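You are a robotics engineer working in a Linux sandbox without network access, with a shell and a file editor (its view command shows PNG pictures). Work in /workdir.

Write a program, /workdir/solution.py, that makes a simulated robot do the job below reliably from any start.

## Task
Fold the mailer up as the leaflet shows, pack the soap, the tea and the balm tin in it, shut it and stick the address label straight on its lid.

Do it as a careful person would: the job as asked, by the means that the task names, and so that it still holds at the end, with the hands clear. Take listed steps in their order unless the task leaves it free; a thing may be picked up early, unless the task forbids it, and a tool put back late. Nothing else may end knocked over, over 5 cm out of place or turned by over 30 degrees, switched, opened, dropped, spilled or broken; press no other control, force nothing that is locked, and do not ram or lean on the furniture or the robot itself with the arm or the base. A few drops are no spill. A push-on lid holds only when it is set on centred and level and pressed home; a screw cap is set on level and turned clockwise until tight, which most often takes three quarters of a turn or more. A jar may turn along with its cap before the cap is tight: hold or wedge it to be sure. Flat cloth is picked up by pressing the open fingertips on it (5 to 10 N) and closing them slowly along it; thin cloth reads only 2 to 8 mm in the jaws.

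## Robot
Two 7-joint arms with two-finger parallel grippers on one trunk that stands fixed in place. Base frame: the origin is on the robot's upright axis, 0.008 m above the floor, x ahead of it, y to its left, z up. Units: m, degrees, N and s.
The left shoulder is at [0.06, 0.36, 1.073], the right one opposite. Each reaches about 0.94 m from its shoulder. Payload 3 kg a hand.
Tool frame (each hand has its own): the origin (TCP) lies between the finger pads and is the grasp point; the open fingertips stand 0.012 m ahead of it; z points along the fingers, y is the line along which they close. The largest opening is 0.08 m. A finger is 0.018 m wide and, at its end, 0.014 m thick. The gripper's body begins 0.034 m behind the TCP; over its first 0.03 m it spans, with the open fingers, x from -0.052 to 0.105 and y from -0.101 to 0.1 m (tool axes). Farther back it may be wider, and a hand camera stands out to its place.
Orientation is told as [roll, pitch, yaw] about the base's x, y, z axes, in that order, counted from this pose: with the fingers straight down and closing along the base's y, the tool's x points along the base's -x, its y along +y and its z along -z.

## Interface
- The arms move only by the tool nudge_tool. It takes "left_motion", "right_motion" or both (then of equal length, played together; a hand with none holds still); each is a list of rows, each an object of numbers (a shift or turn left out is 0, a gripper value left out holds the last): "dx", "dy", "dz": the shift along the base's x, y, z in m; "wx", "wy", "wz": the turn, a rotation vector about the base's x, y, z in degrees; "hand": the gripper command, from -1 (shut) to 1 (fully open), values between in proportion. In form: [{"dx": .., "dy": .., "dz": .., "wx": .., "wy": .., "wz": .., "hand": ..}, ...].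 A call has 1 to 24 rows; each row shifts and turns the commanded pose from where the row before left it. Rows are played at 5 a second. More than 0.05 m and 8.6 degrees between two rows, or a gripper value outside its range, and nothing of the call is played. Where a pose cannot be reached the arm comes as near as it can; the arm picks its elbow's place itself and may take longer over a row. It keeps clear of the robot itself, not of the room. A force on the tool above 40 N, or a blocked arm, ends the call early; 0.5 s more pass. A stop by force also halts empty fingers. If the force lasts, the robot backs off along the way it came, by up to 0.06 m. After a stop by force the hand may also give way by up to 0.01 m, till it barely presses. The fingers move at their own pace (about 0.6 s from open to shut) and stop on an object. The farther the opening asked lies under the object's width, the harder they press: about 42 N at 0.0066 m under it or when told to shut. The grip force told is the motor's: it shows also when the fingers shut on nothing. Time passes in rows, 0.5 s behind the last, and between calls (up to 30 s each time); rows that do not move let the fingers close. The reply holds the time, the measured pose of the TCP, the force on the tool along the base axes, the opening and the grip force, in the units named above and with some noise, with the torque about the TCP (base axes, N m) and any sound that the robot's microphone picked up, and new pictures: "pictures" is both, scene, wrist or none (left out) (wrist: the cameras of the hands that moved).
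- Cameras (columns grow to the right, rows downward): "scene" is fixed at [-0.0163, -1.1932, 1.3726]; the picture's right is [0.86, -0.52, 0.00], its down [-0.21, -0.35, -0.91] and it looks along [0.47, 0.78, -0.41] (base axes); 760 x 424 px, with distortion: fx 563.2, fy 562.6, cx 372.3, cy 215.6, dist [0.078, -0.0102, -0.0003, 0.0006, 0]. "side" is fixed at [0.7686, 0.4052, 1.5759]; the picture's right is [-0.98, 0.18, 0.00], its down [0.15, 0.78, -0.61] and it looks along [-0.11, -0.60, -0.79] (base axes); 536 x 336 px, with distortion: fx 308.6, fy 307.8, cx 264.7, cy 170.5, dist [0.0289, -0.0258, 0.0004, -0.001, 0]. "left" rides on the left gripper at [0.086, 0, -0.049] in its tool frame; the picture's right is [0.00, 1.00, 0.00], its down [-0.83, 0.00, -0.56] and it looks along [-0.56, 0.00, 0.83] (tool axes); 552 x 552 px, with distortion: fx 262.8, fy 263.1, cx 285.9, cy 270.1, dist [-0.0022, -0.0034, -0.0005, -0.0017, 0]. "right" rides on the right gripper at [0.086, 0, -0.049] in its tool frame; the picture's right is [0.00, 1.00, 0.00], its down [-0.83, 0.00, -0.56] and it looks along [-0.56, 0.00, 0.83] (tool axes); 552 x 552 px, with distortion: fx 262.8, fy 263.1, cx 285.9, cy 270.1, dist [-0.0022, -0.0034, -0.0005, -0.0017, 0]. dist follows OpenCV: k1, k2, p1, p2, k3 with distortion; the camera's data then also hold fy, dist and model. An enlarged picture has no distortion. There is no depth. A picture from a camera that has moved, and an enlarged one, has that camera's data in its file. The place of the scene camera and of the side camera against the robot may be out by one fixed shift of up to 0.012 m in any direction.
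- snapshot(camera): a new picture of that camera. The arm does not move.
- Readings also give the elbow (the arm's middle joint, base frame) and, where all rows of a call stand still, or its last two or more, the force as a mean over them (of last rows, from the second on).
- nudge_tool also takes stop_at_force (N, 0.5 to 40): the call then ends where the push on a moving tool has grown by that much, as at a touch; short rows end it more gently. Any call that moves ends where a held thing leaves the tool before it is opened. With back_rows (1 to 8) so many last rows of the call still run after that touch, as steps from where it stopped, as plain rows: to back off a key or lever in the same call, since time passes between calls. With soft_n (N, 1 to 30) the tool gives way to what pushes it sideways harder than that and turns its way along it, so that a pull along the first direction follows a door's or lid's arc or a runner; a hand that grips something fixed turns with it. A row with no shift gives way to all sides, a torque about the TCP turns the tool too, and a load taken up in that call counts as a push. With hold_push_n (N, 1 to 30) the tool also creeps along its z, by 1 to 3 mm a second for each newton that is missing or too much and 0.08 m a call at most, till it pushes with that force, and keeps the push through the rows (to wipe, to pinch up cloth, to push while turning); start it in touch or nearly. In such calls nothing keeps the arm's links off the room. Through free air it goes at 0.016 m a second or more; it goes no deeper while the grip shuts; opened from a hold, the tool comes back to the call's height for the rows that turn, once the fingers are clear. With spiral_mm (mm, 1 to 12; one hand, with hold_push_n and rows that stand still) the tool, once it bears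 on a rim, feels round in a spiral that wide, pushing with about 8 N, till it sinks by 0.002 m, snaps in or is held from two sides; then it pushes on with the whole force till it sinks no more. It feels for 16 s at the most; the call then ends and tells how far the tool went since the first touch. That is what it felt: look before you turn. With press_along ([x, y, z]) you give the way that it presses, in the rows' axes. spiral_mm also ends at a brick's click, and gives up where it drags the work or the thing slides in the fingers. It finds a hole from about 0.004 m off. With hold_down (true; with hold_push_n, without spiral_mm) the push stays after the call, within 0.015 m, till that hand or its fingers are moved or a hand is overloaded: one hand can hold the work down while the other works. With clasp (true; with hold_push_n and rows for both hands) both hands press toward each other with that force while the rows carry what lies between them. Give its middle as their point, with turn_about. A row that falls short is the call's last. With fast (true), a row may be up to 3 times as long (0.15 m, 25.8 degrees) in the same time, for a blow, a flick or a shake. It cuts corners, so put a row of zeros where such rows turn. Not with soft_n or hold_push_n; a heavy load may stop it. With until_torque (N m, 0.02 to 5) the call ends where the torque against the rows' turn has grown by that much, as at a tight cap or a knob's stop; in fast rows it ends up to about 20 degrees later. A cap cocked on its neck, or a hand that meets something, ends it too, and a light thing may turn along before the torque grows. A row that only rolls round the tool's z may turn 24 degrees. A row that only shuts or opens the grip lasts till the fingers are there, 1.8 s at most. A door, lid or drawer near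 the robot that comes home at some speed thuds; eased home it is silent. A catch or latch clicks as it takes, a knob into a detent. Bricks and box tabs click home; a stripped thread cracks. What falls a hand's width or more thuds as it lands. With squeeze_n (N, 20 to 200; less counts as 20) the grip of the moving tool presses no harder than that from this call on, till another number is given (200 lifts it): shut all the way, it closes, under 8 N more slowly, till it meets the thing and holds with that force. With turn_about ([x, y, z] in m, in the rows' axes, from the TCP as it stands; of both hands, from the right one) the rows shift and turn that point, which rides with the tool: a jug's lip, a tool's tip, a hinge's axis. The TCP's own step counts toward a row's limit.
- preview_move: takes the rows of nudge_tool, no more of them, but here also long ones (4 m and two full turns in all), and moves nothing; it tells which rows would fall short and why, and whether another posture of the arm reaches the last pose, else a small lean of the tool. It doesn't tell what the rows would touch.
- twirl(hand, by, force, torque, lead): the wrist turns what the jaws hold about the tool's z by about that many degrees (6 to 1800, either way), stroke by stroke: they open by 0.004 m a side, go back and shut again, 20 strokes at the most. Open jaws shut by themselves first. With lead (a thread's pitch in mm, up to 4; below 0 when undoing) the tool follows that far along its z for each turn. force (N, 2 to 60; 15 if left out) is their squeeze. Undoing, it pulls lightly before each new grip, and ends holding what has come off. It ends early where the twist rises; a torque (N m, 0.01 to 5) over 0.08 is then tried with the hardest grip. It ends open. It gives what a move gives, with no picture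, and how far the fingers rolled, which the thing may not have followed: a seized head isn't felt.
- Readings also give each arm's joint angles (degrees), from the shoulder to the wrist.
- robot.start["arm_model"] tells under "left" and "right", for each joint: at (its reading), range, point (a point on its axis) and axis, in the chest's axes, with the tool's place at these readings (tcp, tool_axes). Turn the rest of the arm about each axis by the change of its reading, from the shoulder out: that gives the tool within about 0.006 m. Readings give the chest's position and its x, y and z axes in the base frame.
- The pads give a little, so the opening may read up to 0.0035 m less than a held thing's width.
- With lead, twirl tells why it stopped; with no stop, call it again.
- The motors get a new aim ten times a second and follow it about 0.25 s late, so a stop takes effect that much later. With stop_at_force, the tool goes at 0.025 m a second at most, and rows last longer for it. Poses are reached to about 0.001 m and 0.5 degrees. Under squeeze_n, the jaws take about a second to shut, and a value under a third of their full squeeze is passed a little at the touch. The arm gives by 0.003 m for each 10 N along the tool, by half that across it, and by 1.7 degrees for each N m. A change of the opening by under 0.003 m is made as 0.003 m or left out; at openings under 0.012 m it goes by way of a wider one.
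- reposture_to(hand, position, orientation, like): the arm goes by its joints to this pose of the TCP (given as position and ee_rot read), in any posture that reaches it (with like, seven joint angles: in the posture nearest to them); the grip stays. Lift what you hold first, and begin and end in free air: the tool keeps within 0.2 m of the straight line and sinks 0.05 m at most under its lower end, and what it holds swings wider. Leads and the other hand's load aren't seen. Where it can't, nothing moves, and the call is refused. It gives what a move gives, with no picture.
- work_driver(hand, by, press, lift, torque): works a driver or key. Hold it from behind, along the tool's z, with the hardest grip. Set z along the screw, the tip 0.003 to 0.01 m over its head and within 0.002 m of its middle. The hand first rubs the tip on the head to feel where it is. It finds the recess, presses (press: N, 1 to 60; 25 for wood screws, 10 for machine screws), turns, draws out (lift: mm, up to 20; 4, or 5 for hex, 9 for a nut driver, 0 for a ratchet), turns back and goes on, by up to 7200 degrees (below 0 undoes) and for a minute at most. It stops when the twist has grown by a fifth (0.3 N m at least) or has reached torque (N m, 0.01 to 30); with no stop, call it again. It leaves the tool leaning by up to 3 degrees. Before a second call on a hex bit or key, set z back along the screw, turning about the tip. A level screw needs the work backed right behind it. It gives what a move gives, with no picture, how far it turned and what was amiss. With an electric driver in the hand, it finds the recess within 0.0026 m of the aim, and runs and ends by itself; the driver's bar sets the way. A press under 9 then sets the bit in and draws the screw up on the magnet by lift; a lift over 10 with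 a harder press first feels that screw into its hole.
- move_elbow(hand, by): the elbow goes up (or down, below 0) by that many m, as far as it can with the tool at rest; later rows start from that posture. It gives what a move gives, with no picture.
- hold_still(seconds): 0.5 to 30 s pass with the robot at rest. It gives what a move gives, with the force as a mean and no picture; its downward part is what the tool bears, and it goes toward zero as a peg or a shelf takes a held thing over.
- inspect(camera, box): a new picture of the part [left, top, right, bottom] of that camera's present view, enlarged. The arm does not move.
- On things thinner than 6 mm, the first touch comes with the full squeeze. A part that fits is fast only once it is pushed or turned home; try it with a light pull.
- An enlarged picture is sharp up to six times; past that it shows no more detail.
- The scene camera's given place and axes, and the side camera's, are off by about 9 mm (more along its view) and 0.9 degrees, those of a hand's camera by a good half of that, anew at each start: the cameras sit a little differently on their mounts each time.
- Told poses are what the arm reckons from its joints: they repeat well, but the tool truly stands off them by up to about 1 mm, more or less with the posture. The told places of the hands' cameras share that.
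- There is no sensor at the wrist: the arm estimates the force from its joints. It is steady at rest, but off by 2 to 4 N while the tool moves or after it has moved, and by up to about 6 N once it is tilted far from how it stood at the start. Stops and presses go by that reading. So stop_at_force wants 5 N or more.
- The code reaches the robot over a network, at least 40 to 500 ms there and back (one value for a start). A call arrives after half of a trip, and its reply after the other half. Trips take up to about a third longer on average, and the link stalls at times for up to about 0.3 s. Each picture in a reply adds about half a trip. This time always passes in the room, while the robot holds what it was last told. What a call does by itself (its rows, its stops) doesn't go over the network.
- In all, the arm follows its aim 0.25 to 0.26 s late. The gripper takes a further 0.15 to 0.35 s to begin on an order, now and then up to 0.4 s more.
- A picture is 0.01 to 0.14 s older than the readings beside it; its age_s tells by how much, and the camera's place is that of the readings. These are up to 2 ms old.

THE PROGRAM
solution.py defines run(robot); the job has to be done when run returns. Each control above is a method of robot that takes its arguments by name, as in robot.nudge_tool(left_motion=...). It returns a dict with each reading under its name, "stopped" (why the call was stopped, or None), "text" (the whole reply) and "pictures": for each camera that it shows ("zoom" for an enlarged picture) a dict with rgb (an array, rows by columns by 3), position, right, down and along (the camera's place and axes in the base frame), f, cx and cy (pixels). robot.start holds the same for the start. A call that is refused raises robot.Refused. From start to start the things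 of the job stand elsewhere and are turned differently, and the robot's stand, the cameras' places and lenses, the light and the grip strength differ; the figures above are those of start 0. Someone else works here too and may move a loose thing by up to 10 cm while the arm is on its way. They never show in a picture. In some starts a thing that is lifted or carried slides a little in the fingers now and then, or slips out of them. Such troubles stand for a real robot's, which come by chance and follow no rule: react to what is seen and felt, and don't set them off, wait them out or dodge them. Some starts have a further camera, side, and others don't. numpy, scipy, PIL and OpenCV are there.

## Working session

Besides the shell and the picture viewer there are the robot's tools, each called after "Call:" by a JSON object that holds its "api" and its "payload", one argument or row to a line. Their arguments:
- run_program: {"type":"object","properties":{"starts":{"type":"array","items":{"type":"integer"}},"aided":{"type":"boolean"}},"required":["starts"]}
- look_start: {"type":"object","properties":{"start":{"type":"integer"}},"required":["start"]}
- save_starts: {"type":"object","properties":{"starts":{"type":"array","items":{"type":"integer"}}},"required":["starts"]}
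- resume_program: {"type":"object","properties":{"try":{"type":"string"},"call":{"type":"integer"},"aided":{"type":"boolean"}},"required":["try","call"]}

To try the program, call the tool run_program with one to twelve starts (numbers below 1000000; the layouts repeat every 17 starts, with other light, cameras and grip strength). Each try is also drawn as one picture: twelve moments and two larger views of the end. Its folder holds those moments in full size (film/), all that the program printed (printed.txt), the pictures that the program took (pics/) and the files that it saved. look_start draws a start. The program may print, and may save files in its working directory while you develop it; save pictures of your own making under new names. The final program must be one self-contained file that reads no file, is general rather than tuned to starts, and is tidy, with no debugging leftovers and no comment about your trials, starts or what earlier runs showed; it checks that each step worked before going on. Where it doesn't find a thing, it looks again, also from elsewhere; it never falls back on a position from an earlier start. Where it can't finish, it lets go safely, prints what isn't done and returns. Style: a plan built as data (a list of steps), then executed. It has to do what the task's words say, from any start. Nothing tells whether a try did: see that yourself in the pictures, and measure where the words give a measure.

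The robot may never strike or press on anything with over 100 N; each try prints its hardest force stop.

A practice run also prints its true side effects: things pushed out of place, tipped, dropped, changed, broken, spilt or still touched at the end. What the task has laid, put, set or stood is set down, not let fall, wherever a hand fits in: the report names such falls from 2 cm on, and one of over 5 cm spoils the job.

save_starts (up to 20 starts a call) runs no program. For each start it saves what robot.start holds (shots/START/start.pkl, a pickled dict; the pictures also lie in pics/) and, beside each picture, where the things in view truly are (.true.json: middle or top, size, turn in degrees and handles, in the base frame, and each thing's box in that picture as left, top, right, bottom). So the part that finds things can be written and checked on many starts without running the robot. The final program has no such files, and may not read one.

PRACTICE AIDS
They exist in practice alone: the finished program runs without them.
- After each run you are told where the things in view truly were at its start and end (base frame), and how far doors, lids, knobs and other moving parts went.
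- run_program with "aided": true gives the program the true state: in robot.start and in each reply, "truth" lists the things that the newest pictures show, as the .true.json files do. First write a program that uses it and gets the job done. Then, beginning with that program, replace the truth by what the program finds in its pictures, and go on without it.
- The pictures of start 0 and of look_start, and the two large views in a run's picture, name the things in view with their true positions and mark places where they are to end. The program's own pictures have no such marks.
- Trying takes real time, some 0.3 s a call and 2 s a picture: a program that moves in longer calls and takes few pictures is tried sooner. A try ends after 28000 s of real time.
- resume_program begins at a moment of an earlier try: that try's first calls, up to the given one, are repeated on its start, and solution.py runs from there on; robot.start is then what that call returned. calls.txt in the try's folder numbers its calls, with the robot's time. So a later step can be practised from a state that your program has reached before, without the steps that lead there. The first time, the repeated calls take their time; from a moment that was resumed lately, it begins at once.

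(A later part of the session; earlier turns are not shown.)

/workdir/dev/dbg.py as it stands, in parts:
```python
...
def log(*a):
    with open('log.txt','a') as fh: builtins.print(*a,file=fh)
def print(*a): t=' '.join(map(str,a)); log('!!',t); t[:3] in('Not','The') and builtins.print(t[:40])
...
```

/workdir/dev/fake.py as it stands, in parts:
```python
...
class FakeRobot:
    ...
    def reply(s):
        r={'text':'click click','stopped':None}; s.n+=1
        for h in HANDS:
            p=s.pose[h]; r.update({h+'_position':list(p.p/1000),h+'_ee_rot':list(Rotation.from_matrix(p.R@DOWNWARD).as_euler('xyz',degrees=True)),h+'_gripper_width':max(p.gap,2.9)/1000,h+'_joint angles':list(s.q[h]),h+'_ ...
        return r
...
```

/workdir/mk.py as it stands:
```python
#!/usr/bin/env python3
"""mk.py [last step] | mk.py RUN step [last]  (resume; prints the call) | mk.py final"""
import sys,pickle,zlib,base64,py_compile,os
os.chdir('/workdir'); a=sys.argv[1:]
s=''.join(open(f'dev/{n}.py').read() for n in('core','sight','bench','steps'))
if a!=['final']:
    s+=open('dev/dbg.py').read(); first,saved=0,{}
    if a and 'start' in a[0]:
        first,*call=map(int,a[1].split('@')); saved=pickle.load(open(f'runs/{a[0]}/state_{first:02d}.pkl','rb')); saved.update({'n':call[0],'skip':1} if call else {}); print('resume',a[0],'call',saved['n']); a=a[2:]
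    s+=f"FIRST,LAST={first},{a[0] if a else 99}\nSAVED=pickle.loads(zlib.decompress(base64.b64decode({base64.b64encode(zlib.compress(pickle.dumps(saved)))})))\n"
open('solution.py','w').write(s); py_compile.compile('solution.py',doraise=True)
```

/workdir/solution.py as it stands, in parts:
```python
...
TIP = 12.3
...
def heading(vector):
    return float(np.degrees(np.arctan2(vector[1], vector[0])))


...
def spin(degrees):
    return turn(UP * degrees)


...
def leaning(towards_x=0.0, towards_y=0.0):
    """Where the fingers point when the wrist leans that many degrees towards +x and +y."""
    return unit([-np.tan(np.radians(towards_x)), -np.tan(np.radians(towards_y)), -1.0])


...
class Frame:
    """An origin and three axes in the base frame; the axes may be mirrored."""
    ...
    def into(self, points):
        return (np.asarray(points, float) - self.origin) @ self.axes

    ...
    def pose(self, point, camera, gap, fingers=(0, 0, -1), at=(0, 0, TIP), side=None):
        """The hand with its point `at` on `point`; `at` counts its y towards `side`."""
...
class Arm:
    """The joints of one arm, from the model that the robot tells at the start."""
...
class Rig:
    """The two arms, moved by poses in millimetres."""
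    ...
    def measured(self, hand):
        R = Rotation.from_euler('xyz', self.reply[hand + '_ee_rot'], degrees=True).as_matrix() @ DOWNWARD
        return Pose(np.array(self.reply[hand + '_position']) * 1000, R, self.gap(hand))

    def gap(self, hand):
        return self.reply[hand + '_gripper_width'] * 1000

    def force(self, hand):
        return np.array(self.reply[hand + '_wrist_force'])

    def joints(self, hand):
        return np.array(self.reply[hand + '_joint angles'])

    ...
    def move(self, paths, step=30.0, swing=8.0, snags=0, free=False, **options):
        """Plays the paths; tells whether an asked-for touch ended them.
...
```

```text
truly, parts that move: mailer right front ear turns from 90 (shut) to 0 (open) degrees: -0 at the start, -1 to 171.3 on the way, 89.4 at the end; mailer left inner wall turns from 90 (shut) to 0 (open) degrees: 0 at the start, -0.3 to 108.1 on the way, 96.7 at the end; mailer front wall turns from 90 (shut) to 0 (open) degrees: -0 at the start, -0 to 90.1 on the way, 89.3 at the end; mailer right wall top turns from 90 (shut) to 0 (open) degrees: 0 at the start, -0.6 to 99.6 on the way, 87.5 at the end; mailer right outer wall turns from 90 (shut) to 0 (open) degrees: -0 at the start, -2.1 to 90.4 on the way, 89.5 at the end; mailer right inner wall turns from 90 (shut) to 0 (open) degrees: 0 at the start, -0.1 to 108.2 on the way, 91.8 at the end; mailer left wall top turns from 90 (shut) to 0 (open) degrees: 0 at the start, -0.5 to 99.3 on the way, 82.5 at the end; mailer left outer wall turns from 90 (shut) to 0 (open) degrees: -0 at the start, -3.5 to 90.4 on the way, 89.5 at the end
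The mailer is folded, packed, shut and labelled.

start 5114: the program ran to its end; ended at 991 s after 506 calls; force stops 1, the hardest at 40 N; side effects: none; picture: runs/113_start5114/film.png
truly, at the start (base frame, m): mailer middle [0.48, -0.118, 0.745], turned -87.0 degrees; soap middle [0.663, 0.097, 0.755], turned 120.0 degrees; mailer inside top [0.484, -0.118, 0.747], turned -87.0 degrees; tea middle [0.532, 0.264, 0.755], turned -77.0 degrees; balm tin middle [0.372, -0.417, 0.754], turned -132.0 degrees; address label middle [0.704, -0.471, 0.819], turned -77.0 degrees; mailer left inner wall middle [0.471, 0.074, 0.745], turned to 0.0 degrees (shut 90.0, open 0.0); mailer left wall top middle [0.473, 0.044, 0.745], turned to 0.0 degrees (shut 90.0, open 0.0); mailer left outer wall middle [0.474, 0.013, 0.745], turned to -0.0 degrees (shut 90.0, open 0.0); mailer left back ear middle [0.553, 0.008, 0.745], turned to 0.0 degrees (shut 90.0, open 0.0); mailer left front ear middle [0.396, 0.001, 0.745], turned to -0.0 degrees (shut 90.0, open 0.0); mailer right inner wall middle [0.488, -0.31, 0.745], turned to 0.0 degrees (shut 90.0, open 0.0); mailer right wall top middle [0.487, -0.28, 0.745], turned to 0.0 degrees (shut 90.0, open 0.0); mailer right outer wall middle [0.485, -0.249, 0.745], turned to -0.0 degrees (shut 90.0, open 0.0); mailer left lid wing middle [0.634, 0.001, 0.745], turned to 0.0 degrees (shut 90.0, open 0.0); mailer right back ear middle [0.564, -0.237, 0.745], turned to 0.0 degrees (shut 90.0, open 0.0)
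truly, at the end (base frame, m): mailer middle [0.563, 0.001, 0.745], turned -93.0 degrees; soap middle [0.565, 0.051, 0.758], turned 177.0 degrees; mailer inside top [0.567, 0.0, 0.747], turned -93.0 degrees; tea middle [0.56, -0.052, 0.758], turned -92.0 degrees; balm tin middle [0.559, -0.003, 0.757], turned -149.0 degrees; address label middle [0.564, 0.0, 0.8], turned -93.0 degrees; mailer right wall top middle [0.558, -0.099, 0.8], turned to 85.0 degrees (shut 90.0, open 0.0); mailer left wall top middle [0.568, 0.101, 0.801], turned to 81.2 degrees (shut 90.0, open 0.0); mailer right front ear middle [0.528, -0.098, 0.771], turned to 89.4 degrees (shut 90.0, open 0.0); mailer left front ear middle [0.538, 0.102, 0.771], turned to 89.5 degrees (shut 90.0, open 0.0); mailer right outer wall middle [0.558, -0.103, 0.773], turned to 89.5 degrees (shut 90.0, open 0.0); mailer right inner wall middle [0.558, -0.096, 0.774], turned to 94.2 degrees (shut 90.0, open 0.0); mailer right lid wing middle [0.559, -0.09, 0.778], turned to 93.9 degrees (shut 90.0, open 0.0); mailer left outer wall middle [0.568, 0.104, 0.773], turned to 89.6 degrees (shut 90.0, open 0.0); mailer left inner wall middle [0.568, 0.097, 0.774], turned to 98.0 degrees (shut 90.0, open 0.0); mailer left lid wing middle [0.568, 0.091, 0.778], turned to 95.2 degrees (shut 90.0, open 0.0)
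truly, parts that move: mailer left inner wall turns from 90 (shut) to 0 (open) degrees: 0 at the start, -0.1 to 105.6 on the way, 98 at the end; mailer left wall top turns from 90 (shut) to 0 (open) degrees: 0 at the start, -0.2 to 99 on the way, 81.2 at the end; mailer left outer wall turns from 90 (shut) to 0 (open) degrees: -0 at the start, -1.9 to 90.4 on the way, 89.6 at the end; mailer left back ear turns from 90 (shut) to 0 (open) degrees: 0 at the start, -9 to 146.6 on the way, 89.5 at the end; mailer left front ear turns from 90 (shut) to 0 (open) degrees: -0 at the start, -0.9 to 169.7 on the way, 89.5 at the end; mailer right inner wall turns from 90 (shut) to 0 (open) degrees: 0 at the start, -0.6 to 109 on the way, 94.2 at the end; mailer right wall top turns from 90 (shut) to 0 (open) degrees: 0 at the start, -1 to 99.5 on the way, 85 at the end; mailer right outer wall turns from 90 (shut) to 0 (open) degrees: -0 at the start, -0.7 to 90.4 on the way, 89.5 at the end
The mailer is folded, packed, shut and labelled.

start 5115: the program ran to its end; ended at 984 s after 480 calls; force stops 1, the hardest at 40 N; side effects: none; picture: runs/113_start5115/film.png
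truly, at the start (base frame, m): mailer middle [0.648, -0.155, 0.734], turned -1.0 degrees; soap middle [0.563, 0.153, 0.743], turned -77.0 degrees; mailer inside top [0.648, -0.151, 0.735], turned -1.0 degrees; tea middle [0.764, 0.21, 0.743], turned -60.0 degrees; balm tin middle [0.639, -0.331, 0.743], turned 17.0 degrees; address label middle [0.815, -0.453, 0.807], turned -118.0 degrees; mailer left front ear middle [0.524, -0.232, 0.734], turned to -0.0 degrees (shut 90.0, open 0.0); mailer tuck flap middle [0.651, 0.078, 0.734], turned to -0.0 degrees (shut 90.0, open 0.0); mailer lid middle [0.65, 0.003, 0.734], turned to -0.0 degrees (shut 90.0, open 0.0); mailer left wall top middle [0.486, -0.153, 0.734], turned to -0.0 degrees (shut 90.0, open 0.0); mailer left inner wall middle [0.455, -0.152, 0.734], turned to -0.0 degrees (shut 90.0, open 0.0); mailer left outer wall middle [0.517, -0.153, 0.734], turned to -0.0 degrees (shut 90.0, open 0.0); mailer left lid wing middle [0.538, 0.006, 0.734], turned to 0.0 degrees (shut 90.0, open 0.0); mailer front wall middle [0.646, -0.235, 0.734], turned to -0.0 degrees (shut 90.0, open 0.0); mailer right lid wing middle [0.762, 0.003, 0.734], turned to 0.0 degrees (shut 90.0, open 0.0); mailer back wall middle [0.649, -0.075, 0.734], turned to -0.0 degrees (shut 90.0, open 0.0)
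truly, at the end (base frame, m): mailer middle [0.575, -0.013, 0.734], turned -94.0 degrees; soap middle [0.578, 0.037, 0.746], turned -3.0 degrees; mailer inside top [0.579, -0.013, 0.735], turned -94.0 degrees; tea middle [0.57, -0.065, 0.746], turned -94.0 degrees; balm tin middle [0.572, -0.017, 0.746], turned -18.0 degrees; address label middle [0.574, -0.015, 0.788], turned -95.0 degrees; mailer right wall top middle [0.569, -0.113, 0.789], turned to 88.1 degrees (shut 90.0, open 0.0); mailer left wall top middle [0.582, 0.087, 0.789], turned to 82.5 degrees (shut 90.0, open 0.0); mailer right front ear middle [0.539, -0.111, 0.76], turned to 89.4 degrees (shut 90.0, open 0.0); mailer left front ear middle [0.552, 0.089, 0.76], turned to 89.5 degrees (shut 90.0, open 0.0); mailer right outer wall middle [0.568, -0.116, 0.761], turned to 89.5 degrees (shut 90.0, open 0.0); mailer right inner wall middle [0.569, -0.109, 0.762], turned to 91.2 degrees (shut 90.0, open 0.0); mailer right lid wing middle [0.57, -0.103, 0.766], turned to 95.7 degrees (shut 90.0, open 0.0); mailer left outer wall middle [0.583, 0.091, 0.761], turned to 89.5 degrees (shut 90.0, open 0.0); mailer left inner wall middle [0.582, 0.083, 0.763], turned to 96.6 degrees (shut 90.0, open 0.0); mailer left lid wing middle [0.582, 0.077, 0.767], turned to 95.5 degrees (shut 90.0, open 0.0)
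truly, parts that move: mailer left front ear turns from 90 (shut) to 0 (open) degrees: -0 at the start, -1.1 to 171.2 on the way, 89.5 at the end; mailer tuck flap turns from 90 (shut) to 0 (open) degrees: -0 at the start, -0 to 107.6 on the way, 88 at the end; mailer lid turns from 90 (shut) to 0 (open) degrees: -0 at the start, -38.3 to 91.5 on the way, 91.5 at the end; mailer left wall top turns from 90 (shut) to 0 (open) degrees: -0 at the start, -0.4 to 99.3 on the way, 82.5 at the end; mailer left inner wall turns from 90 (shut) to 0 (open) degrees: -0 at the start, -0.2 to 109.1 on the way, 96.6 at the end; mailer left outer wall turns from 90 (shut) to 0 (open) degrees: -0 at the start, -3.9 to 90.4 on the way, 89.5 at the end; mailer left lid wing turns from 90 (shut) to 0 (open) degrees: 0 at the start, -1.4 to 172 on the way, 95.5 at the end; mailer front wall turns from 90 (shut) to 0 (open) degrees: -0 at the start, -0 to 89.8 on the way, 89.3 at the end
Could not fold the back wall up: stopped in row 6 (right hand): the force on the tool passed its limit at 40 N (the readings are from after the stop); the commanded pose is now the measured one.
The mailer is folded, packed, shut and labelled.

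start 5116: the program ran to its end; ended at 955 s after 497 calls; force stops 0; side effects: none; picture: runs/113_start5116/film.png
truly, at the start (base frame, m): mailer middle [0.497, -0.028, 0.738], turned -44.0 degrees; soap middle [0.465, 0.227, 0.748], turned -18.0 degrees; mailer inside top [0.5, -0.025, 0.74], turned -44.0 degrees; tea middle [0.588, 0.318, 0.748], turned -118.0 degrees; balm tin middle [0.689, -0.314, 0.747], turned -113.0 degrees; address label middle [0.591, -0.479, 0.812], turned -111.0 degrees; mailer tuck flap middle [0.659, 0.14, 0.738], turned to -0.0 degrees (shut 90.0, open 0.0); leaflet middle [0.872, 0.241, 0.869], turned -81.0 degrees; mailer lid middle [0.607, 0.086, 0.738], turned to -0.0 degrees (shut 90.0, open 0.0); mailer right lid wing middle [0.688, 0.009, 0.738], turned to 0.0 degrees (shut 90.0, open 0.0); mailer left lid wing middle [0.527, 0.164, 0.738], turned to 0.0 degrees (shut 90.0, open 0.0); mailer back wall middle [0.553, 0.029, 0.738], turned to -0.0 degrees (shut 90.0, open 0.0); mailer right back ear middle [0.64, -0.057, 0.738], turned to 0.0 degrees (shut 90.0, open 0.0); mailer left back ear middle [0.464, 0.114, 0.738], turned to 0.0 degrees (shut 90.0, open 0.0); mailer right front ear middle [0.531, -0.17, 0.738], turned to -0.0 degrees (shut 90.0, open 0.0); mailer right wall top middle [0.614, -0.141, 0.738], turned to 0.0 degrees (shut 90.0, open 0.0)
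truly, at the end (base frame, m): mailer middle [0.577, 0.002, 0.738], turned -94.0 degrees; soap middle [0.58, 0.049, 0.751], turned -4.0 degrees; mailer inside top [0.581, 0.002, 0.74], turned -94.0 degrees; tea middle [0.571, -0.05, 0.751], turned -94.0 degrees; balm tin middle [0.572, -0.001, 0.75], turned -130.0 degrees; address label middle [0.578, 0.002, 0.793], turned -94.0 degrees; mailer right wall top middle [0.57, -0.098, 0.793], turned to 86.8 degrees (shut 90.0, open 0.0); mailer left wall top middle [0.584, 0.102, 0.793], turned to 86.0 degrees (shut 90.0, open 0.0); mailer right front ear middle [0.54, -0.096, 0.764], turned to 89.4 degrees (shut 90.0, open 0.0); mailer left front ear middle [0.554, 0.104, 0.764], turned to 89.4 degrees (shut 90.0, open 0.0); mailer right outer wall middle [0.57, -0.101, 0.766], turned to 89.5 degrees (shut 90.0, open 0.0); mailer right lid wing middle [0.572, -0.088, 0.771], turned to 93.5 degrees (shut 90.0, open 0.0); mailer right inner wall middle [0.57, -0.094, 0.767], turned to 92.5 degrees (shut 90.0, open 0.0); mailer left outer wall middle [0.585, 0.105, 0.766], turned to 89.5 degrees (shut 90.0, open 0.0); mailer left lid wing middle [0.584, 0.093, 0.771], turned to 93.5 degrees (shut 90.0, open 0.0); mailer left inner wall middle [0.584, 0.098, 0.767], turned to 93.3 degrees (shut 90.0, open 0.0)
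truly, parts that move: mailer tuck flap turns from 90 (shut) to 0 (open) degrees: -0 at the start, -0 to 107 on the way, 88 at the end; mailer lid turns from 90 (shut) to 0 (open) degrees: -0 at the start, -39.5 to 91.5 on the way, 91.5 at the end; mailer right lid wing turns from 90 (shut) to 0 (open) degrees: 0 at the start, -1.3 to 172 on the way, 93.5 at the end; mailer left lid wing turns from 90 (shut) to 0 (open) degrees: 0 at the start, -1.5 to 172 on the way, 93.5 at the end; mailer back wall turns from 90 (shut) to 0 (open) degrees: -0 at the start, -0 to 140.2 on the way, 91.1 at the end; mailer right back ear turns from 90 (shut) to 0 (open) degrees: 0 at the start, -9.1 to 145.9 on the way, 89.5 at the end; mailer left back ear turns from 90 (shut) to 0 (open) degrees: 0 at the start, -9.1 to 149.7 on the way, 89.5 at the end; mailer right front ear turns from 90 (shut) to 0 (open) degrees: -0 at the start, -0.9 to 172 on the way, 89.4 at the end
Could not pack the balm tin: the balm tin is not in the hand.
After trying to pack the balm tin, the balm tin does not show in the box.
The mailer is folded, packed, shut and labelled.

start 5100: the program ran to its end; ended at 986 s after 477 calls; force stops 0; side effects: none; picture: runs/113_start5100/film.png
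truly, at the start (base frame, m): mailer middle [0.637, -0.127, 0.751], turned -126.0 degrees; soap middle [0.547, 0.117, 0.76], turned 62.0 degrees; mailer inside top [0.641, -0.129, 0.752], turned -126.0 degrees; tea middle [0.832, 0.137, 0.76], turned -127.0 degrees; balm tin middle [0.717, -0.559, 0.76], turned 5.0 degrees; address label middle [0.9, -0.338, 0.824], turned -98.0 degrees; mailer right inner wall middle [0.526, -0.283, 0.751], turned to 0.0 degrees (shut 90.0, open 0.0); mailer right wall top middle [0.543, -0.259, 0.751], turned to 0.0 degrees (shut 90.0, open 0.0); mailer left front ear middle [0.645, 0.019, 0.751], turned to -0.0 degrees (shut 90.0, open 0.0); mailer left inner wall middle [0.749, 0.029, 0.751], turned to 0.0 degrees (shut 90.0, open 0.0); mailer right back ear middle [0.63, -0.273, 0.751], turned to 0.0 degrees (shut 90.0, open 0.0); mailer left wall top middle [0.731, 0.005, 0.751], turned to 0.0 degrees (shut 90.0, open 0.0); mailer right outer wall middle [0.561, -0.234, 0.751], turned to -0.0 degrees (shut 90.0, open 0.0); mailer right lid wing middle [0.702, -0.311, 0.751], turned to 0.0 degrees (shut 90.0, open 0.0); mailer left outer wall middle [0.714, -0.02, 0.751], turned to -0.0 degrees (shut 90.0, open 0.0); mailer right front ear middle [0.502, -0.181, 0.751], turned to -0.0 degrees (shut 90.0, open 0.0)
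truly, at the end (base frame, m): mailer middle [0.576, -0.009, 0.751], turned -93.0 degrees; soap middle [0.58, 0.043, 0.763], turned 177.0 degrees; mailer inside top [0.58, -0.009, 0.752], turned -93.0 degrees; tea middle [0.573, -0.06, 0.763], turned -94.0 degrees; balm tin middle [0.573, -0.012, 0.763], turned -14.0 degrees; address label middle [0.576, -0.007, 0.805], turned -93.0 degrees; mailer right wall top middle [0.571, -0.109, 0.806], turned to 88.0 degrees (shut 90.0, open 0.0); mailer left wall top middle [0.582, 0.091, 0.806], turned to 86.3 degrees (shut 90.0, open 0.0); mailer right front ear middle [0.541, -0.107, 0.777], turned to 89.4 degrees (shut 90.0, open 0.0); mailer left front ear middle [0.552, 0.093, 0.777], turned to 89.4 degrees (shut 90.0, open 0.0); mailer right outer wall middle [0.57, -0.112, 0.778], turned to 89.5 degrees (shut 90.0, open 0.0); mailer right inner wall middle [0.571, -0.105, 0.779], turned to 91.3 degrees (shut 90.0, open 0.0); mailer right lid wing middle [0.572, -0.099, 0.783], turned to 95.3 degrees (shut 90.0, open 0.0); mailer left outer wall middle [0.582, 0.095, 0.778], turned to 89.5 degrees (shut 90.0, open 0.0); mailer left lid wing middle [0.582, 0.082, 0.783], turned to 94.0 degrees (shut 90.0, open 0.0); mailer left inner wall middle [0.581, 0.088, 0.779], turned to 92.9 degrees (shut 90.0, open 0.0)
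truly, parts that move: mailer right inner wall turns from 90 (shut) to 0 (open) degrees: 0 at the start, -0.8 to 106 on the way, 91.3 at the end; mailer right wall top turns from 90 (shut) to 0 (open) degrees: 0 at the start, -1.2 to 99.4 on the way, 88 at the end; mailer left front ear turns from 90 (shut) to 0 (open) degrees: -0 at the start, -1 to 172 on the way, 89.4 at the end; mailer left inner wall turns from 90 (shut) to 0 (open) degrees: 0 at the start, -0.3 to 107.6 on the way, 92.9 at the end; mailer right back ear turns from 90 (shut) to 0 (open) degrees: 0 at the start, -10.4 to 152.8 on the way, 89.5 at the end; mailer left wall top turns from 90 (shut) to 0 (open) degrees: 0 at the start, -0.6 to 99.5 on the way, 86.3 at the end; mailer right outer wall turns from 90 (shut) to 0 (open) degrees: -0 at the start, -1.6 to 90.2 on the way, 89.5 at the end; mailer right lid wing turns from 90 (shut) to 0 (open) degrees: 0 at the start, -1.5 to 172 on the way, 95.3 at the end
The mailer is folded, packed, shut and labelled.

start 5105: the program ran to its end; ended at 1040 s after 515 calls; force stops 0; side effects: none; picture: runs/113_start5105/film.png
truly, at the start (base frame, m): mailer middle [0.575, -0.23, 0.733], turned 83.0 degrees; soap middle [0.496, 0.231, 0.743], turned 160.0 degrees; mailer inside top [0.572, -0.229, 0.735], turned 83.0 degrees; tea middle [0.497, 0.066, 0.743], turned 123.0 degrees; balm tin middle [0.419, -0.466, 0.742], turned 24.0 degrees; address label middle [0.737, -0.514, 0.807], turned -99.0 degrees; mailer left lid wing middle [0.404, -0.321, 0.733], turned to 0.0 degrees (shut 90.0, open 0.0); mailer right inner wall middle [0.599, -0.039, 0.733], turned to 0.0 degrees (shut 90.0, open 0.0); mailer right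 back ear middle [0.512, -0.098, 0.733], turned to 0.0 degrees (shut 90.0, open 0.0); mailer left back ear middle [0.482, -0.342, 0.733], turned to 0.0 degrees (shut 90.0, open 0.0); mailer right lid wing middle [0.431, -0.099, 0.733], turned to 0.0 degrees (shut 90.0, open 0.0); mailer right wall top middle [0.595, -0.069, 0.733], turned to 0.0 degrees (shut 90.0, open 0.0); mailer lid middle [0.418, -0.21, 0.733], turned to -0.0 degrees (shut 90.0, open 0.0); mailer right outer wall middle [0.592, -0.1, 0.733], turned to -0.0 degrees (shut 90.0, open 0.0); mailer tuck flap middle [0.344, -0.201, 0.733], turned to -0.0 degrees (shut 90.0, open 0.0); mailer back wall middle [0.496, -0.22, 0.733], turned to -0.0 degrees (shut 90.0, open 0.0)
truly, at the end (base frame, m): mailer middle [0.57, -0.007, 0.733], turned -96.0 degrees; soap middle [0.575, 0.042, 0.746], turned 174.0 degrees; mailer inside top [0.574, -0.007, 0.735], turned -96.0 degrees; tea middle [0.563, -0.057, 0.746], turned -96.0 degrees; balm tin middle [0.568, -0.011, 0.745], turned -17.0 degrees; address label middle [0.572, -0.006, 0.788], turned -96.0 degrees; mailer right wall top middle [0.56, -0.107, 0.788], turned to 87.7 degrees (shut 90.0, open 0.0); mailer left wall top middle [0.581, 0.093, 0.789], turned to 82.2 degrees (shut 90.0, open 0.0); mailer right front ear middle [0.531, -0.103, 0.76], turned to 89.4 degrees (shut 90.0, open 0.0); mailer left front ear middle [0.551, 0.096, 0.76], turned to 89.5 degrees (shut 90.0, open 0.0); mailer right outer wall middle [0.56, -0.11, 0.761], turned to 89.5 degrees (shut 90.0, open 0.0); mailer right inner wall middle [0.561, -0.103, 0.761], turned to 91.5 degrees (shut 90.0, open 0.0); mailer right lid wing middle [0.562, -0.097, 0.766], turned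 to 95.6 degrees (shut 90.0, open 0.0); mailer left outer wall middle [0.581, 0.096, 0.761], turned to 89.5 degrees (shut 90.0, open 0.0); mailer left inner wall middle [0.58, 0.089, 0.762], turned to 97.0 degrees (shut 90.0, open 0.0); mailer left lid wing middle [0.58, 0.083, 0.766], turned to 95.2 degrees (shut 90.0, open 0.0)
truly, parts that move: mailer left lid wing turns from 90 (shut) to 0 (open) degrees: 0 at the start, -1.5 to 172 on the way, 95.2 at the end; mailer right inner wall turns from 90 (shut) to 0 (open) degrees: 0 at the start, -0.3 to 101.6 on the way, 91.5 at the end; mailer right back ear turns from 90 (shut) to 0 (open) degrees: 0 at the start, -10.5 to 152.6 on the way, 89.5 at the end; mailer left back ear turns from 90 (shut) to 0 (open) degrees: 0 at the start, -10.5 to 148.7 on the way, 89.5 at the end; mailer right lid wing turns from 90 (shut) to 0 (open) degrees: 0 at the start, -1.3 to 172 on the way, 95.6 at the end; mailer right wall top turns from 90 (shut) to 0 (open) degrees: 0 at the start, -0.8 to 99.4 on the way, 87.7 at the end; mailer lid turns from 90 (shut) to 0 (open) degrees: -0 at the start, -39.7 to 91.5 on the way, 91.5 at the end; mailer right outer wall turns from 90 (shut) to 0 (open) degrees: -0 at the start, -1.5 to 90.4 on the way, 89.5 at the end
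The mailer is folded, packed, shut and labelled.

start 5107: the program ran to its end; ended at 998 s after 496 calls; force stops 0; side effects: none; picture: runs/113_start5107/film.png
truly, at the start (base frame, m): mailer middle [0.73, -0.053, 0.734], turned 115.0 degrees; soap middle [0.497, 0.368, 0.743], turned -31.0 degrees; mailer inside top [0.726, -0.054, 0.735], turned 115.0 degrees; tea middle [0.704, 0.217, 0.743], turned -63.0 degrees; balm tin middle [0.493, -0.37, 0.743], turned 41.0 degrees; address label middle [0.669, -0.365, 0.807], turned -61.0 degrees; mailer tuck flap middle [0.519, -0.152, 0.734], turned to -0.0 degrees (shut 90.0, open 0.0); mailer left lid wing middle [0.634, -0.222, 0.734], turned to 0.0 degrees (shut 90.0, open 0.0); label feeder middle [0.705, -0.345, 0.77], turned -61.0 degrees; mailer lid middle [0.587, -0.12, 0.734], turned to -0.0 degrees (shut 90.0, open 0.0); mailer left back ear middle [0.711, -0.197, 0.734], turned to 0.0 degrees (shut 90.0, open 0.0); mailer back wall middle [0.658, -0.087, 0.734], turned to -0.0 degrees (shut 90.0, open 0.0); mailer right inner wall middle [0.648, 0.121, 0.734], turned to 0.0 degrees (shut 90.0, open 0.0); mailer right wall top middle [0.661, 0.094, 0.734], turned to 0.0 degrees (shut 90.0, open 0.0); mailer right back ear middle [0.607, 0.025, 0.734], turned to 0.0 degrees (shut 90.0, open 0.0); mailer right lid wing middle [0.538, -0.019, 0.734], turned to 0.0 degrees (shut 90.0, open 0.0)
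truly, at the end (base frame, m): mailer middle [0.563, 0.002, 0.734], turned -94.0 degrees; soap middle [0.568, 0.05, 0.746], turned -4.0 degrees; mailer inside top [0.567, 0.001, 0.735], turned -94.0 degrees; tea middle [0.559, -0.05, 0.746], turned -95.0 degrees; balm tin middle [0.56, -0.002, 0.746], turned 13.0 degrees; address label middle [0.562, 0.001, 0.788], turned -94.0 degrees; mailer right wall top middle [0.556, -0.098, 0.789], turned to 88.1 degrees (shut 90.0, open 0.0); mailer left wall top middle [0.571, 0.102, 0.789], turned to 81.9 degrees (shut 90.0, open 0.0); mailer right front ear middle [0.526, -0.096, 0.76], turned to 89.4 degrees (shut 90.0, open 0.0); mailer left front ear middle [0.541, 0.104, 0.76], turned to 89.5 degrees (shut 90.0, open 0.0); mailer right outer wall middle [0.555, -0.102, 0.762], turned to 89.5 degrees (shut 90.0, open 0.0); mailer right lid wing middle [0.557, -0.089, 0.767], turned to 93.7 degrees (shut 90.0, open 0.0); mailer right inner wall middle [0.556, -0.094, 0.762], turned to 91.2 degrees (shut 90.0, open 0.0); mailer left outer wall middle [0.571, 0.105, 0.762], turned to 89.5 degrees (shut 90.0, open 0.0); mailer left inner wall middle [0.57, 0.098, 0.763], turned to 97.3 degrees (shut 90.0, open 0.0); mailer left lid wing middle [0.571, 0.092, 0.767], turned to 94.0 degrees (shut 90.0, open 0.0)
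truly, parts that move: mailer tuck flap turns from 90 (shut) to 0 (open) degrees: -0 at the start, -0 to 109.6 on the way, 88 at the end; mailer left lid wing turns from 90 (shut) to 0 (open) degrees: 0 at the start, -1.4 to 172 on the way, 94 at the end; mailer lid turns from 90 (shut) to 0 (open) degrees: -0 at the start, -40.1 to 91.5 on the way, 91.5 at the end; mailer left back ear turns from 90 (shut) to 0 (open) degrees: 0 at the start, -10.4 to 146.2 on the way, 89.5 at the end; mailer back wall turns from 90 (shut) to 0 (open) degrees: -0 at the start, -0 to 140.7 on the way, 91.1 at the end; mailer right inner wall turns from 90 (shut) to 0 (open) degrees: 0 at the start, -0.3 to 101.5 on the way, 91.2 at the end; mailer right wall top turns from 90 (shut) to 0 (open) degrees: 0 at the start, -0.6 to 99.5 on the way, 88.1 at the end; mailer right back ear turns from 90 (shut) to 0 (open) degrees: 0 at the start, -10.4 to 144.1 on the way, 89.5 at the end
The mailer is folded, packed, shut and labelled.
```

```bash
cd /workdir; tail -32 runs/113_start5112/calls.txt | tr '\n' ';'; echo; tail -22 runs/113_start5111/calls.txt | tr '\n' ';'; echo; grep -v 's [a-z_]*$' runs/113_start511[245]/calls.txt | head; ls runs/113_start5112/pics | tail -8; python3 - <<'E'
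from PIL import Image
import glob
ims=[]
for r in ('5112','5111'):
    fs=sorted(glob.glob(f'/workdir/runs/113_start{r}/pics/*.png'))[-2:]
    for f in fs: ims.append(Image.open(f).crop((190,190,380,360)).resize((570,510),Image.LANCZOS))
o=Image.new('RGB',(1140,1020))
for i,im in enumerate(ims): o.paste(im,(i%2*570,i//2*510))
o.save('/tmp/a.png')
E
```

```text
481 978.6 s nudge_tool;482 980.0 s nudge_tool;483 985.1 s nudge_tool;484 990.0 s nudge_tool;485 995.5 s nudge_tool;486 995.6 s snapshot;487 1000.9 s nudge_tool;488 1004.4 s nudge_tool;489 1009.8 s nudge_tool;490 1011.4 s nudge_tool;491 1013.8 s nudge_tool;492 1015.3 s nudge_tool;493 1018.4 s nudge_tool;494 1020.9 s nudge_tool;495 1023.5 s nudge_tool;496 1024.7 s reposture_to;497 1026.0 s reposture_to;498 1027.4 s reposture_to;499 1031.5 s nudge_tool;500 1032.4 s nudge_tool;501 1036.5 s nudge_tool;502 1038.0 s nudge_tool;503 1040.3 s nudge_tool;504 1041.8 s nudge_tool;505 1044.0 s nudge_tool;506 1049.6 s nudge_tool;507 1051.2 s nudge_tool;508 1052.3 s reposture_to;509 1053.6 s reposture_to;510 1057.1 s nudge_tool;511 1057.3 s snapshot;512 1057.6 s snapshot;
484 965.7 s nudge_tool;485 969.8 s nudge_tool;486 975.2 s nudge_tool;487 976.9 s nudge_tool;488 979.6 s nudge_tool;489 981.0 s nudge_tool;490 984.1 s nudge_tool;491 986.3 s nudge_tool;492 988.8 s nudge_tool;493 992.9 s nudge_tool;494 993.7 s nudge_tool;495 999.2 s nudge_tool;496 1004.7 s nudge_tool;497 1010.1 s nudge_tool;498 1015.6 s nudge_tool;499 1018.9 s nudge_tool;500 1020.0 s nudge_tool;501 1021.4 s reposture_to;502 1022.8 s reposture_to;503 1026.8 s nudge_tool;504 1027.0 s snapshot;505 1027.2 s snapshot;
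533_right.json
533_right.png
541_left.json
541_left.png
567_left.json
567_left.png
568_right.json
568_right.png
```

View /tmp/a.png

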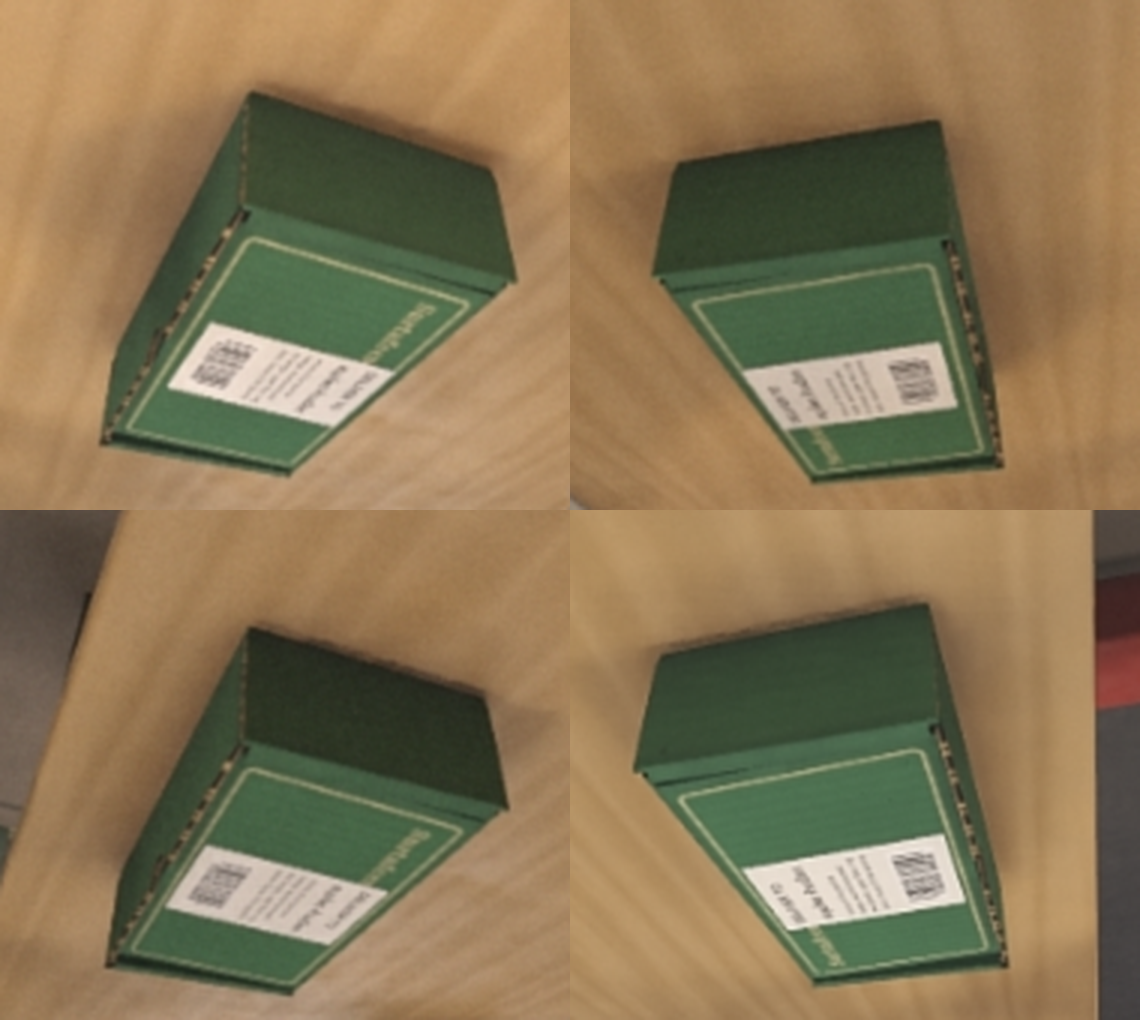

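```bash
cd /workdir && python3 - <<'E'
import re,glob,collections
import numpy as np
mx=collections.defaultdict(list)
for f in sorted(glob.glob('runs/1[01][289]_*/log.txt')):
    step=None; m=collections.defaultdict(float)
    for l in open(f):
        if l.startswith('=='): step=l.split()[1]
        k=re.match(r' (\d+) (\S+) .*?\|[^|]*\|([-\d,]*)\|([-\d,]*)',l)
        if k:
            for h,s in zip('LR',k.groups()[2:]):
                if s: m[step,k.group(2),h]=max(m[step,k.group(2),h],np.linalg.norm([float(x) for x in s.split(',')]))
    for k,v in m.items(): mx[k].append(round(v))
for k,v in mx.items():
    if max(v)>24: print(k,v)
E
grep -h "fold_back\|stick_label" runs/112_start3404/log.txt runs/109_start32/log.txt | cut -c1-150; cat tools/exp.sh; sed -n 60,98p dev/dbg.py | cut -c1-260
```

```text
('7', 'fold_front/press_on', 'L') [24, 21, 23, 27, 23, 22, 22, 24, 22, 24, 24, 25, 23]
('7', 'fold_front', 'L') [23, 21, 22, 28, 24, 22, 22, 24, 23, 24, 24, 25, 22]
('8', 'fold_back/press_on', 'R') [25, 24, 26, 28, 26, 28, 26, 26, 27, 28, 25, 28, 24]
('8', 'fold_back', 'R') [25, 25, 27, 29, 27, 28, 26, 29, 30, 28, 25, 29, 26]
('23', 'stick_label', 'L') [24, 22, 22, 21, 23, 22, 21, 19, 26, 23, 21, 24]
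 133 fold_back/press_on  |0,-1 -0 t0||-2,-2,15 
 134 fold_back/press_on  |0,-1 -0 t0||-3,-3,25 
 135 fold_back B=91 Lid=10 |0,-1 -0 t0||-3,-1,25 
 136 fold_back B=97 Lid=3 |0,-1 -0 t0||-3,-2,25 
 137 fold_back B=140 LBe=-9 Lid=-39 RBe=-9 |0,-1 -0 t0|-0,9,20|-2,-3,24 
 138 fold_back B=66 LBe=-1 Lid=-14 RBe=-1 |0,-1 -0 t0||-3,-3,25 
 468 stick_label  |0,-2 0 t0|-7,-6,21| 
 469 stick_label  |1,-2 0 t0|-6,-5,19| 
 470 stick_label  |1,-2 0 t0|-6,-5,19| 
 471 stick_label  |1,-2 0 t0|-5,-3,19| 
 472 stick_label  |1,-2 0 t0|-4,-3,19| 
 479 stick_label  |1,-1 0 t0|-2,-4,13| 
 481 stick_label  |2,-1 0 t0|-3,-2,12| 
 112 fold_back/press_on  |0,3 0 t0||-1,1,13 
 113 fold_back/press_on  |0,3 0 t0||-3,-1,25 
 114 fold_back/press_on  |0,3 0 t0||-3,-1,28 
 115 fold_back B=92 Lid=10 |0,3 0 t0||-3,1,27 
 116 fold_back B=100 Lid=3 |0,3 0 t0||-3,-1,28 
 117 fold_back B=141 LBe=-10 Lid=-36 RBe=-10 |0,3 0 t0|-2,13,18|-2,-1,27 
 118 fold_back B=67 LBe=-1 Lid=-13 RBe=-1 |0,3 0 t0||-3,-1,27 
 448 stick_label  |-0,-2 0 t0|-4,-5,21| 
 449 stick_label  |-0,-2 0 t0|-3,-3,17| 
 450 stick_label  |-0,-2 0 t0|-3,-2,17| 
 451 stick_label  |-0,-2 0 t0|-3,-2,17| 
 452 stick_label  |-0,-2 0 t0|-3,-3,18| 
 459 stick_label  |1,0 0 t0|-2,-1,9| 
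 461 stick_label  |2,0 0 t0|-3,-4,13| 
#!/bin/bash
# exp.sh RUN step@call < code defining exp(rig,bench): runs only that function from the moment
cd /workdir; s=${2%@*}; ./mk.py $1 $2 $((s+1)); cat >> solution.py
cat >> solution.py <<EOT

def zoom(cam,box,name):
    cv2.imwrite(name+'.png',SPY.r.inspect(camera=cam,box=box)['pictures']['zoom']['rgb'][...,::-1])
def zoom_at(cam,point,half,name):
    p=SPY.r.snapshot(camera=cam)['pictures'][cam]; c=View(p,np.zeros(6)).project(np.array(point,float)); h,w=p['rgb'].shape[:2]
    zoom(cam,[int(max(0,c[0]-half)),int(max(0,c[1]-half)),int(min(w,c[0]+half)),int(min(h,c[1]+half))],name)
SAVED.pop('skip',0); PLAN[$s]=PLAN[$s]._replace(action=lambda rig,bench,*a: exp(rig,bench),folds=None,check=None,locks=False)
EOT
    log(f' {SPY.n} SETTLE {name} {r} {t.share:.2f}',t.frame.origin[:2].round(),*([np.array(x['centre'][:2])*1000-t.frame.origin[:2]] if x else [])); dump(views,[t],'settle'); return r
Bench.settle=_settle
_kc=keep_clear
def keep_clear(rig,bench): bench.views and _kc(rig,bench)
_sl=sight_label
def sight_label(rig,bench,hand):
    def fit(t,views,*a,**k):
        r=_fit(t,views,*a,**k); x=SPY.T.get('address label'); log(' HELD LABEL',round(r,2),{k:round(float(t.state[k]),1) for k in('aside','ahead','skew','droop')},(np.array(x['centre'])*1000-rig.aim[hand].p)@rig.aim[hand].R if x else ''); dump(views,[t],'held'
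    Thing.fit=fit
    try: return _sl(rig,bench,hand)
    finally: Thing.fit=_f
_cl=check_label
def _check(bench):
    def fit(t,views,*a,**k):
        r=_fit(t,views,*a,**k); L=label_place(bench); log(' LABEL',round(r,2),L.into(t.frame.out((0,0,LABEL_HEIGHT))),round(wrap(t.frame.yaw-L.yaw),1)); dump(views,[t],'label'); return r
    Thing.fit=fit
    try: _cl(bench)
    finally: Thing.fit=_f
PLAN[-1]=PLAN[-1]._replace(check=_check)
_c=carry_out
def carry_out(rig,bench,step):
    i=FIRST+PLAN.index(step); SPY.bench=bench
    if SAVED.get('bench'):
        B=SAVED.pop('bench'); bench.mailer.state=B.pop('mailer')
        for n,x in B.pop('things').items(): bench.things[n].state=x
        for k,v in B.items(): setattr(bench,k,Frame(*v) if isinstance(v,tuple) else v)
        bench.cells=map_cells(bench.height)
        if SAVED.get('skip'): step=step._replace(action=lambda *a:None)
    B={k:(v.origin,v.axes) if isinstance(v,Frame) else v.astype('f2').astype('f4') if k in('inland','clearance') and v is not None else v for k,v in vars(bench).items() if k not in('rig','cells','views')}
    B.update(mailer=bench.mailer.state,things={n:t.state for n,t in bench.things.items()})
    pickle.dump({'bench':B,'n':SPY.n,'T':SPY.T,'start':{'arm_model':SPY.start['arm_model']}},open(f'state_{i:02d}.pkl','wb'))
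    if i>=LAST: print('stopped before',i,'call',SPY.n); return False
    log(f'== {i} {step.title} (call {SPY.n})'); r=_c(rig,bench,step)
    if i==0 and r: log('table',bench.table.origin,round(bench.table.yaw,1),'box',bench.box_spot.origin[:2],'turn',bench.turning_spot.origin[:2],'flat',bench.flat_spot.origin[:2],'edge',bench.edge_spot.origin[:2])
    return r
_r=run
def run(robot):
    global SPY,PLAN
    SPY=Spy(robot,SAVED); PLAN=PLAN[FIRST:]; _r(SPY)
```

```bash
cd /workdir && cmp solution.py dev/final_v3.py; cp dev/final_v3.py solution.py && cat >> solution.py <<'E'


def run(robot):
    import pickle
    np.set_printoptions(precision=1, suppress=True)
    Arm.__init__ = lambda *a: None
    rig = Rig(robot); h = 'left'; P = rig.aim[h]
    unitf = Frame((0, 0, 0), np.eye(3))
    q = unitf.pose((34, 0, 17), (1, 0, 0), 20, leaning(26), (9, 0, TIP))
    A = spin(heading((P.R @ q.R.T)[:, 0])); lid = Frame(P.p - A @ q.p, A)
    print('lid', lid.origin, lid.yaw)
    def show(t): print(t, lid.into(rig.measured(h).p + rig.measured(h).R[:, 2] * TIP), rig.force(h), rig.joints(h), round(rig.gap(h), 1), (rig.reply['stopped'] or '')[:60])
    def dab(along, height, gap, lean=0):
        return lid.pose((along, 0, height), (1, 0, 0), gap, leaning(lean), (9 * np.sign(lean), 0, TIP))
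    show('start')
    for along in (33, 16, 0):
        for height in (10, 2, -2, -6, -6, 10):
            rig.move({h: dab(along, height, 4)}, step=6, snags=1); show((along, height))
E
python3 - <<'E'
for r in ('5115','5113'):
    L=[l.split() for l in open(f'/workdir/runs/113_start{r}/calls.txt')]
    print(r,' '.join(f"{b[0]}:{b[3][0]}{float(b[1])-float(a[1]):.1f}" for a,b in zip(L[70:135],L[71:136])))
E
```

```text
5115 72:n1.1 73:n1.7 74:n1.1 75:r1.5 76:n3.8 77:n1.9 78:n5.5 79:n3.3 80:n1.7 81:n3.7 82:s0.2 83:s0.3 84:n2.7 85:s0.2 86:s0.3 87:n4.1 88:n1.1 89:n1.7 90:r1.5 91:n3.3 92:n1.7 93:n2.7 94:n0.9 95:n1.7 96:n0.8 97:n0.9 98:n3.3 99:n1.7 100:n0.9 101:n1.7 102:n1.1 103:n0.8 104:n5.5 105:n1.5 106:n2.9 107:s0.2 108:s0.3 109:n3.9 110:r1.4 111:n1.3 112:r1.2 113:n3.6 114:n0.9 115:n1.7 116:n1.1 117:n0.9 118:n3.7 119:n2.4 120:n2.5 121:n1.8 122:n1.5 123:n2.3 124:n1.9 125:n2.3 126:r1.2 127:n4.9 128:r1.0 129:r1.0 130:n2.9 131:s0.1 132:s0.3 133:n5.4 134:n1.9 135:n1.5 136:n5.5
5113 72:s0.2 73:s0.5 74:r2.6 75:n3.4 76:n1.2 77:n1.8 78:n1.2 79:n1.0 80:r1.6 81:n4.0 82:n2.0 83:n5.6 84:n3.4 85:n1.8 86:n3.8 87:s0.3 88:s0.5 89:n2.8 90:s0.3 91:s0.6 92:n4.3 93:n1.1 94:n1.8 95:r1.3 96:n3.4 97:n1.9 98:n2.8 99:n1.0 100:n1.8 101:n1.0 102:n3.5 103:n1.7 104:n1.0 105:n1.8 106:n1.2 107:n5.6 108:n1.7 109:n3.0 110:s0.2 111:s0.5 112:n4.1 113:n1.7 114:n3.8 115:n1.0 116:n1.8 117:n1.3 118:n4.5 119:n2.6 120:n2.4 121:n5.3 122:n2.6 123:n2.6 124:s0.3 125:s0.4 126:n5.5 127:n2.0 128:n1.8 129:n5.7 130:n2.4 131:n1.0 132:n1.6 133:n1.4 134:n2.6 135:s0.3 136:s0.4
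```

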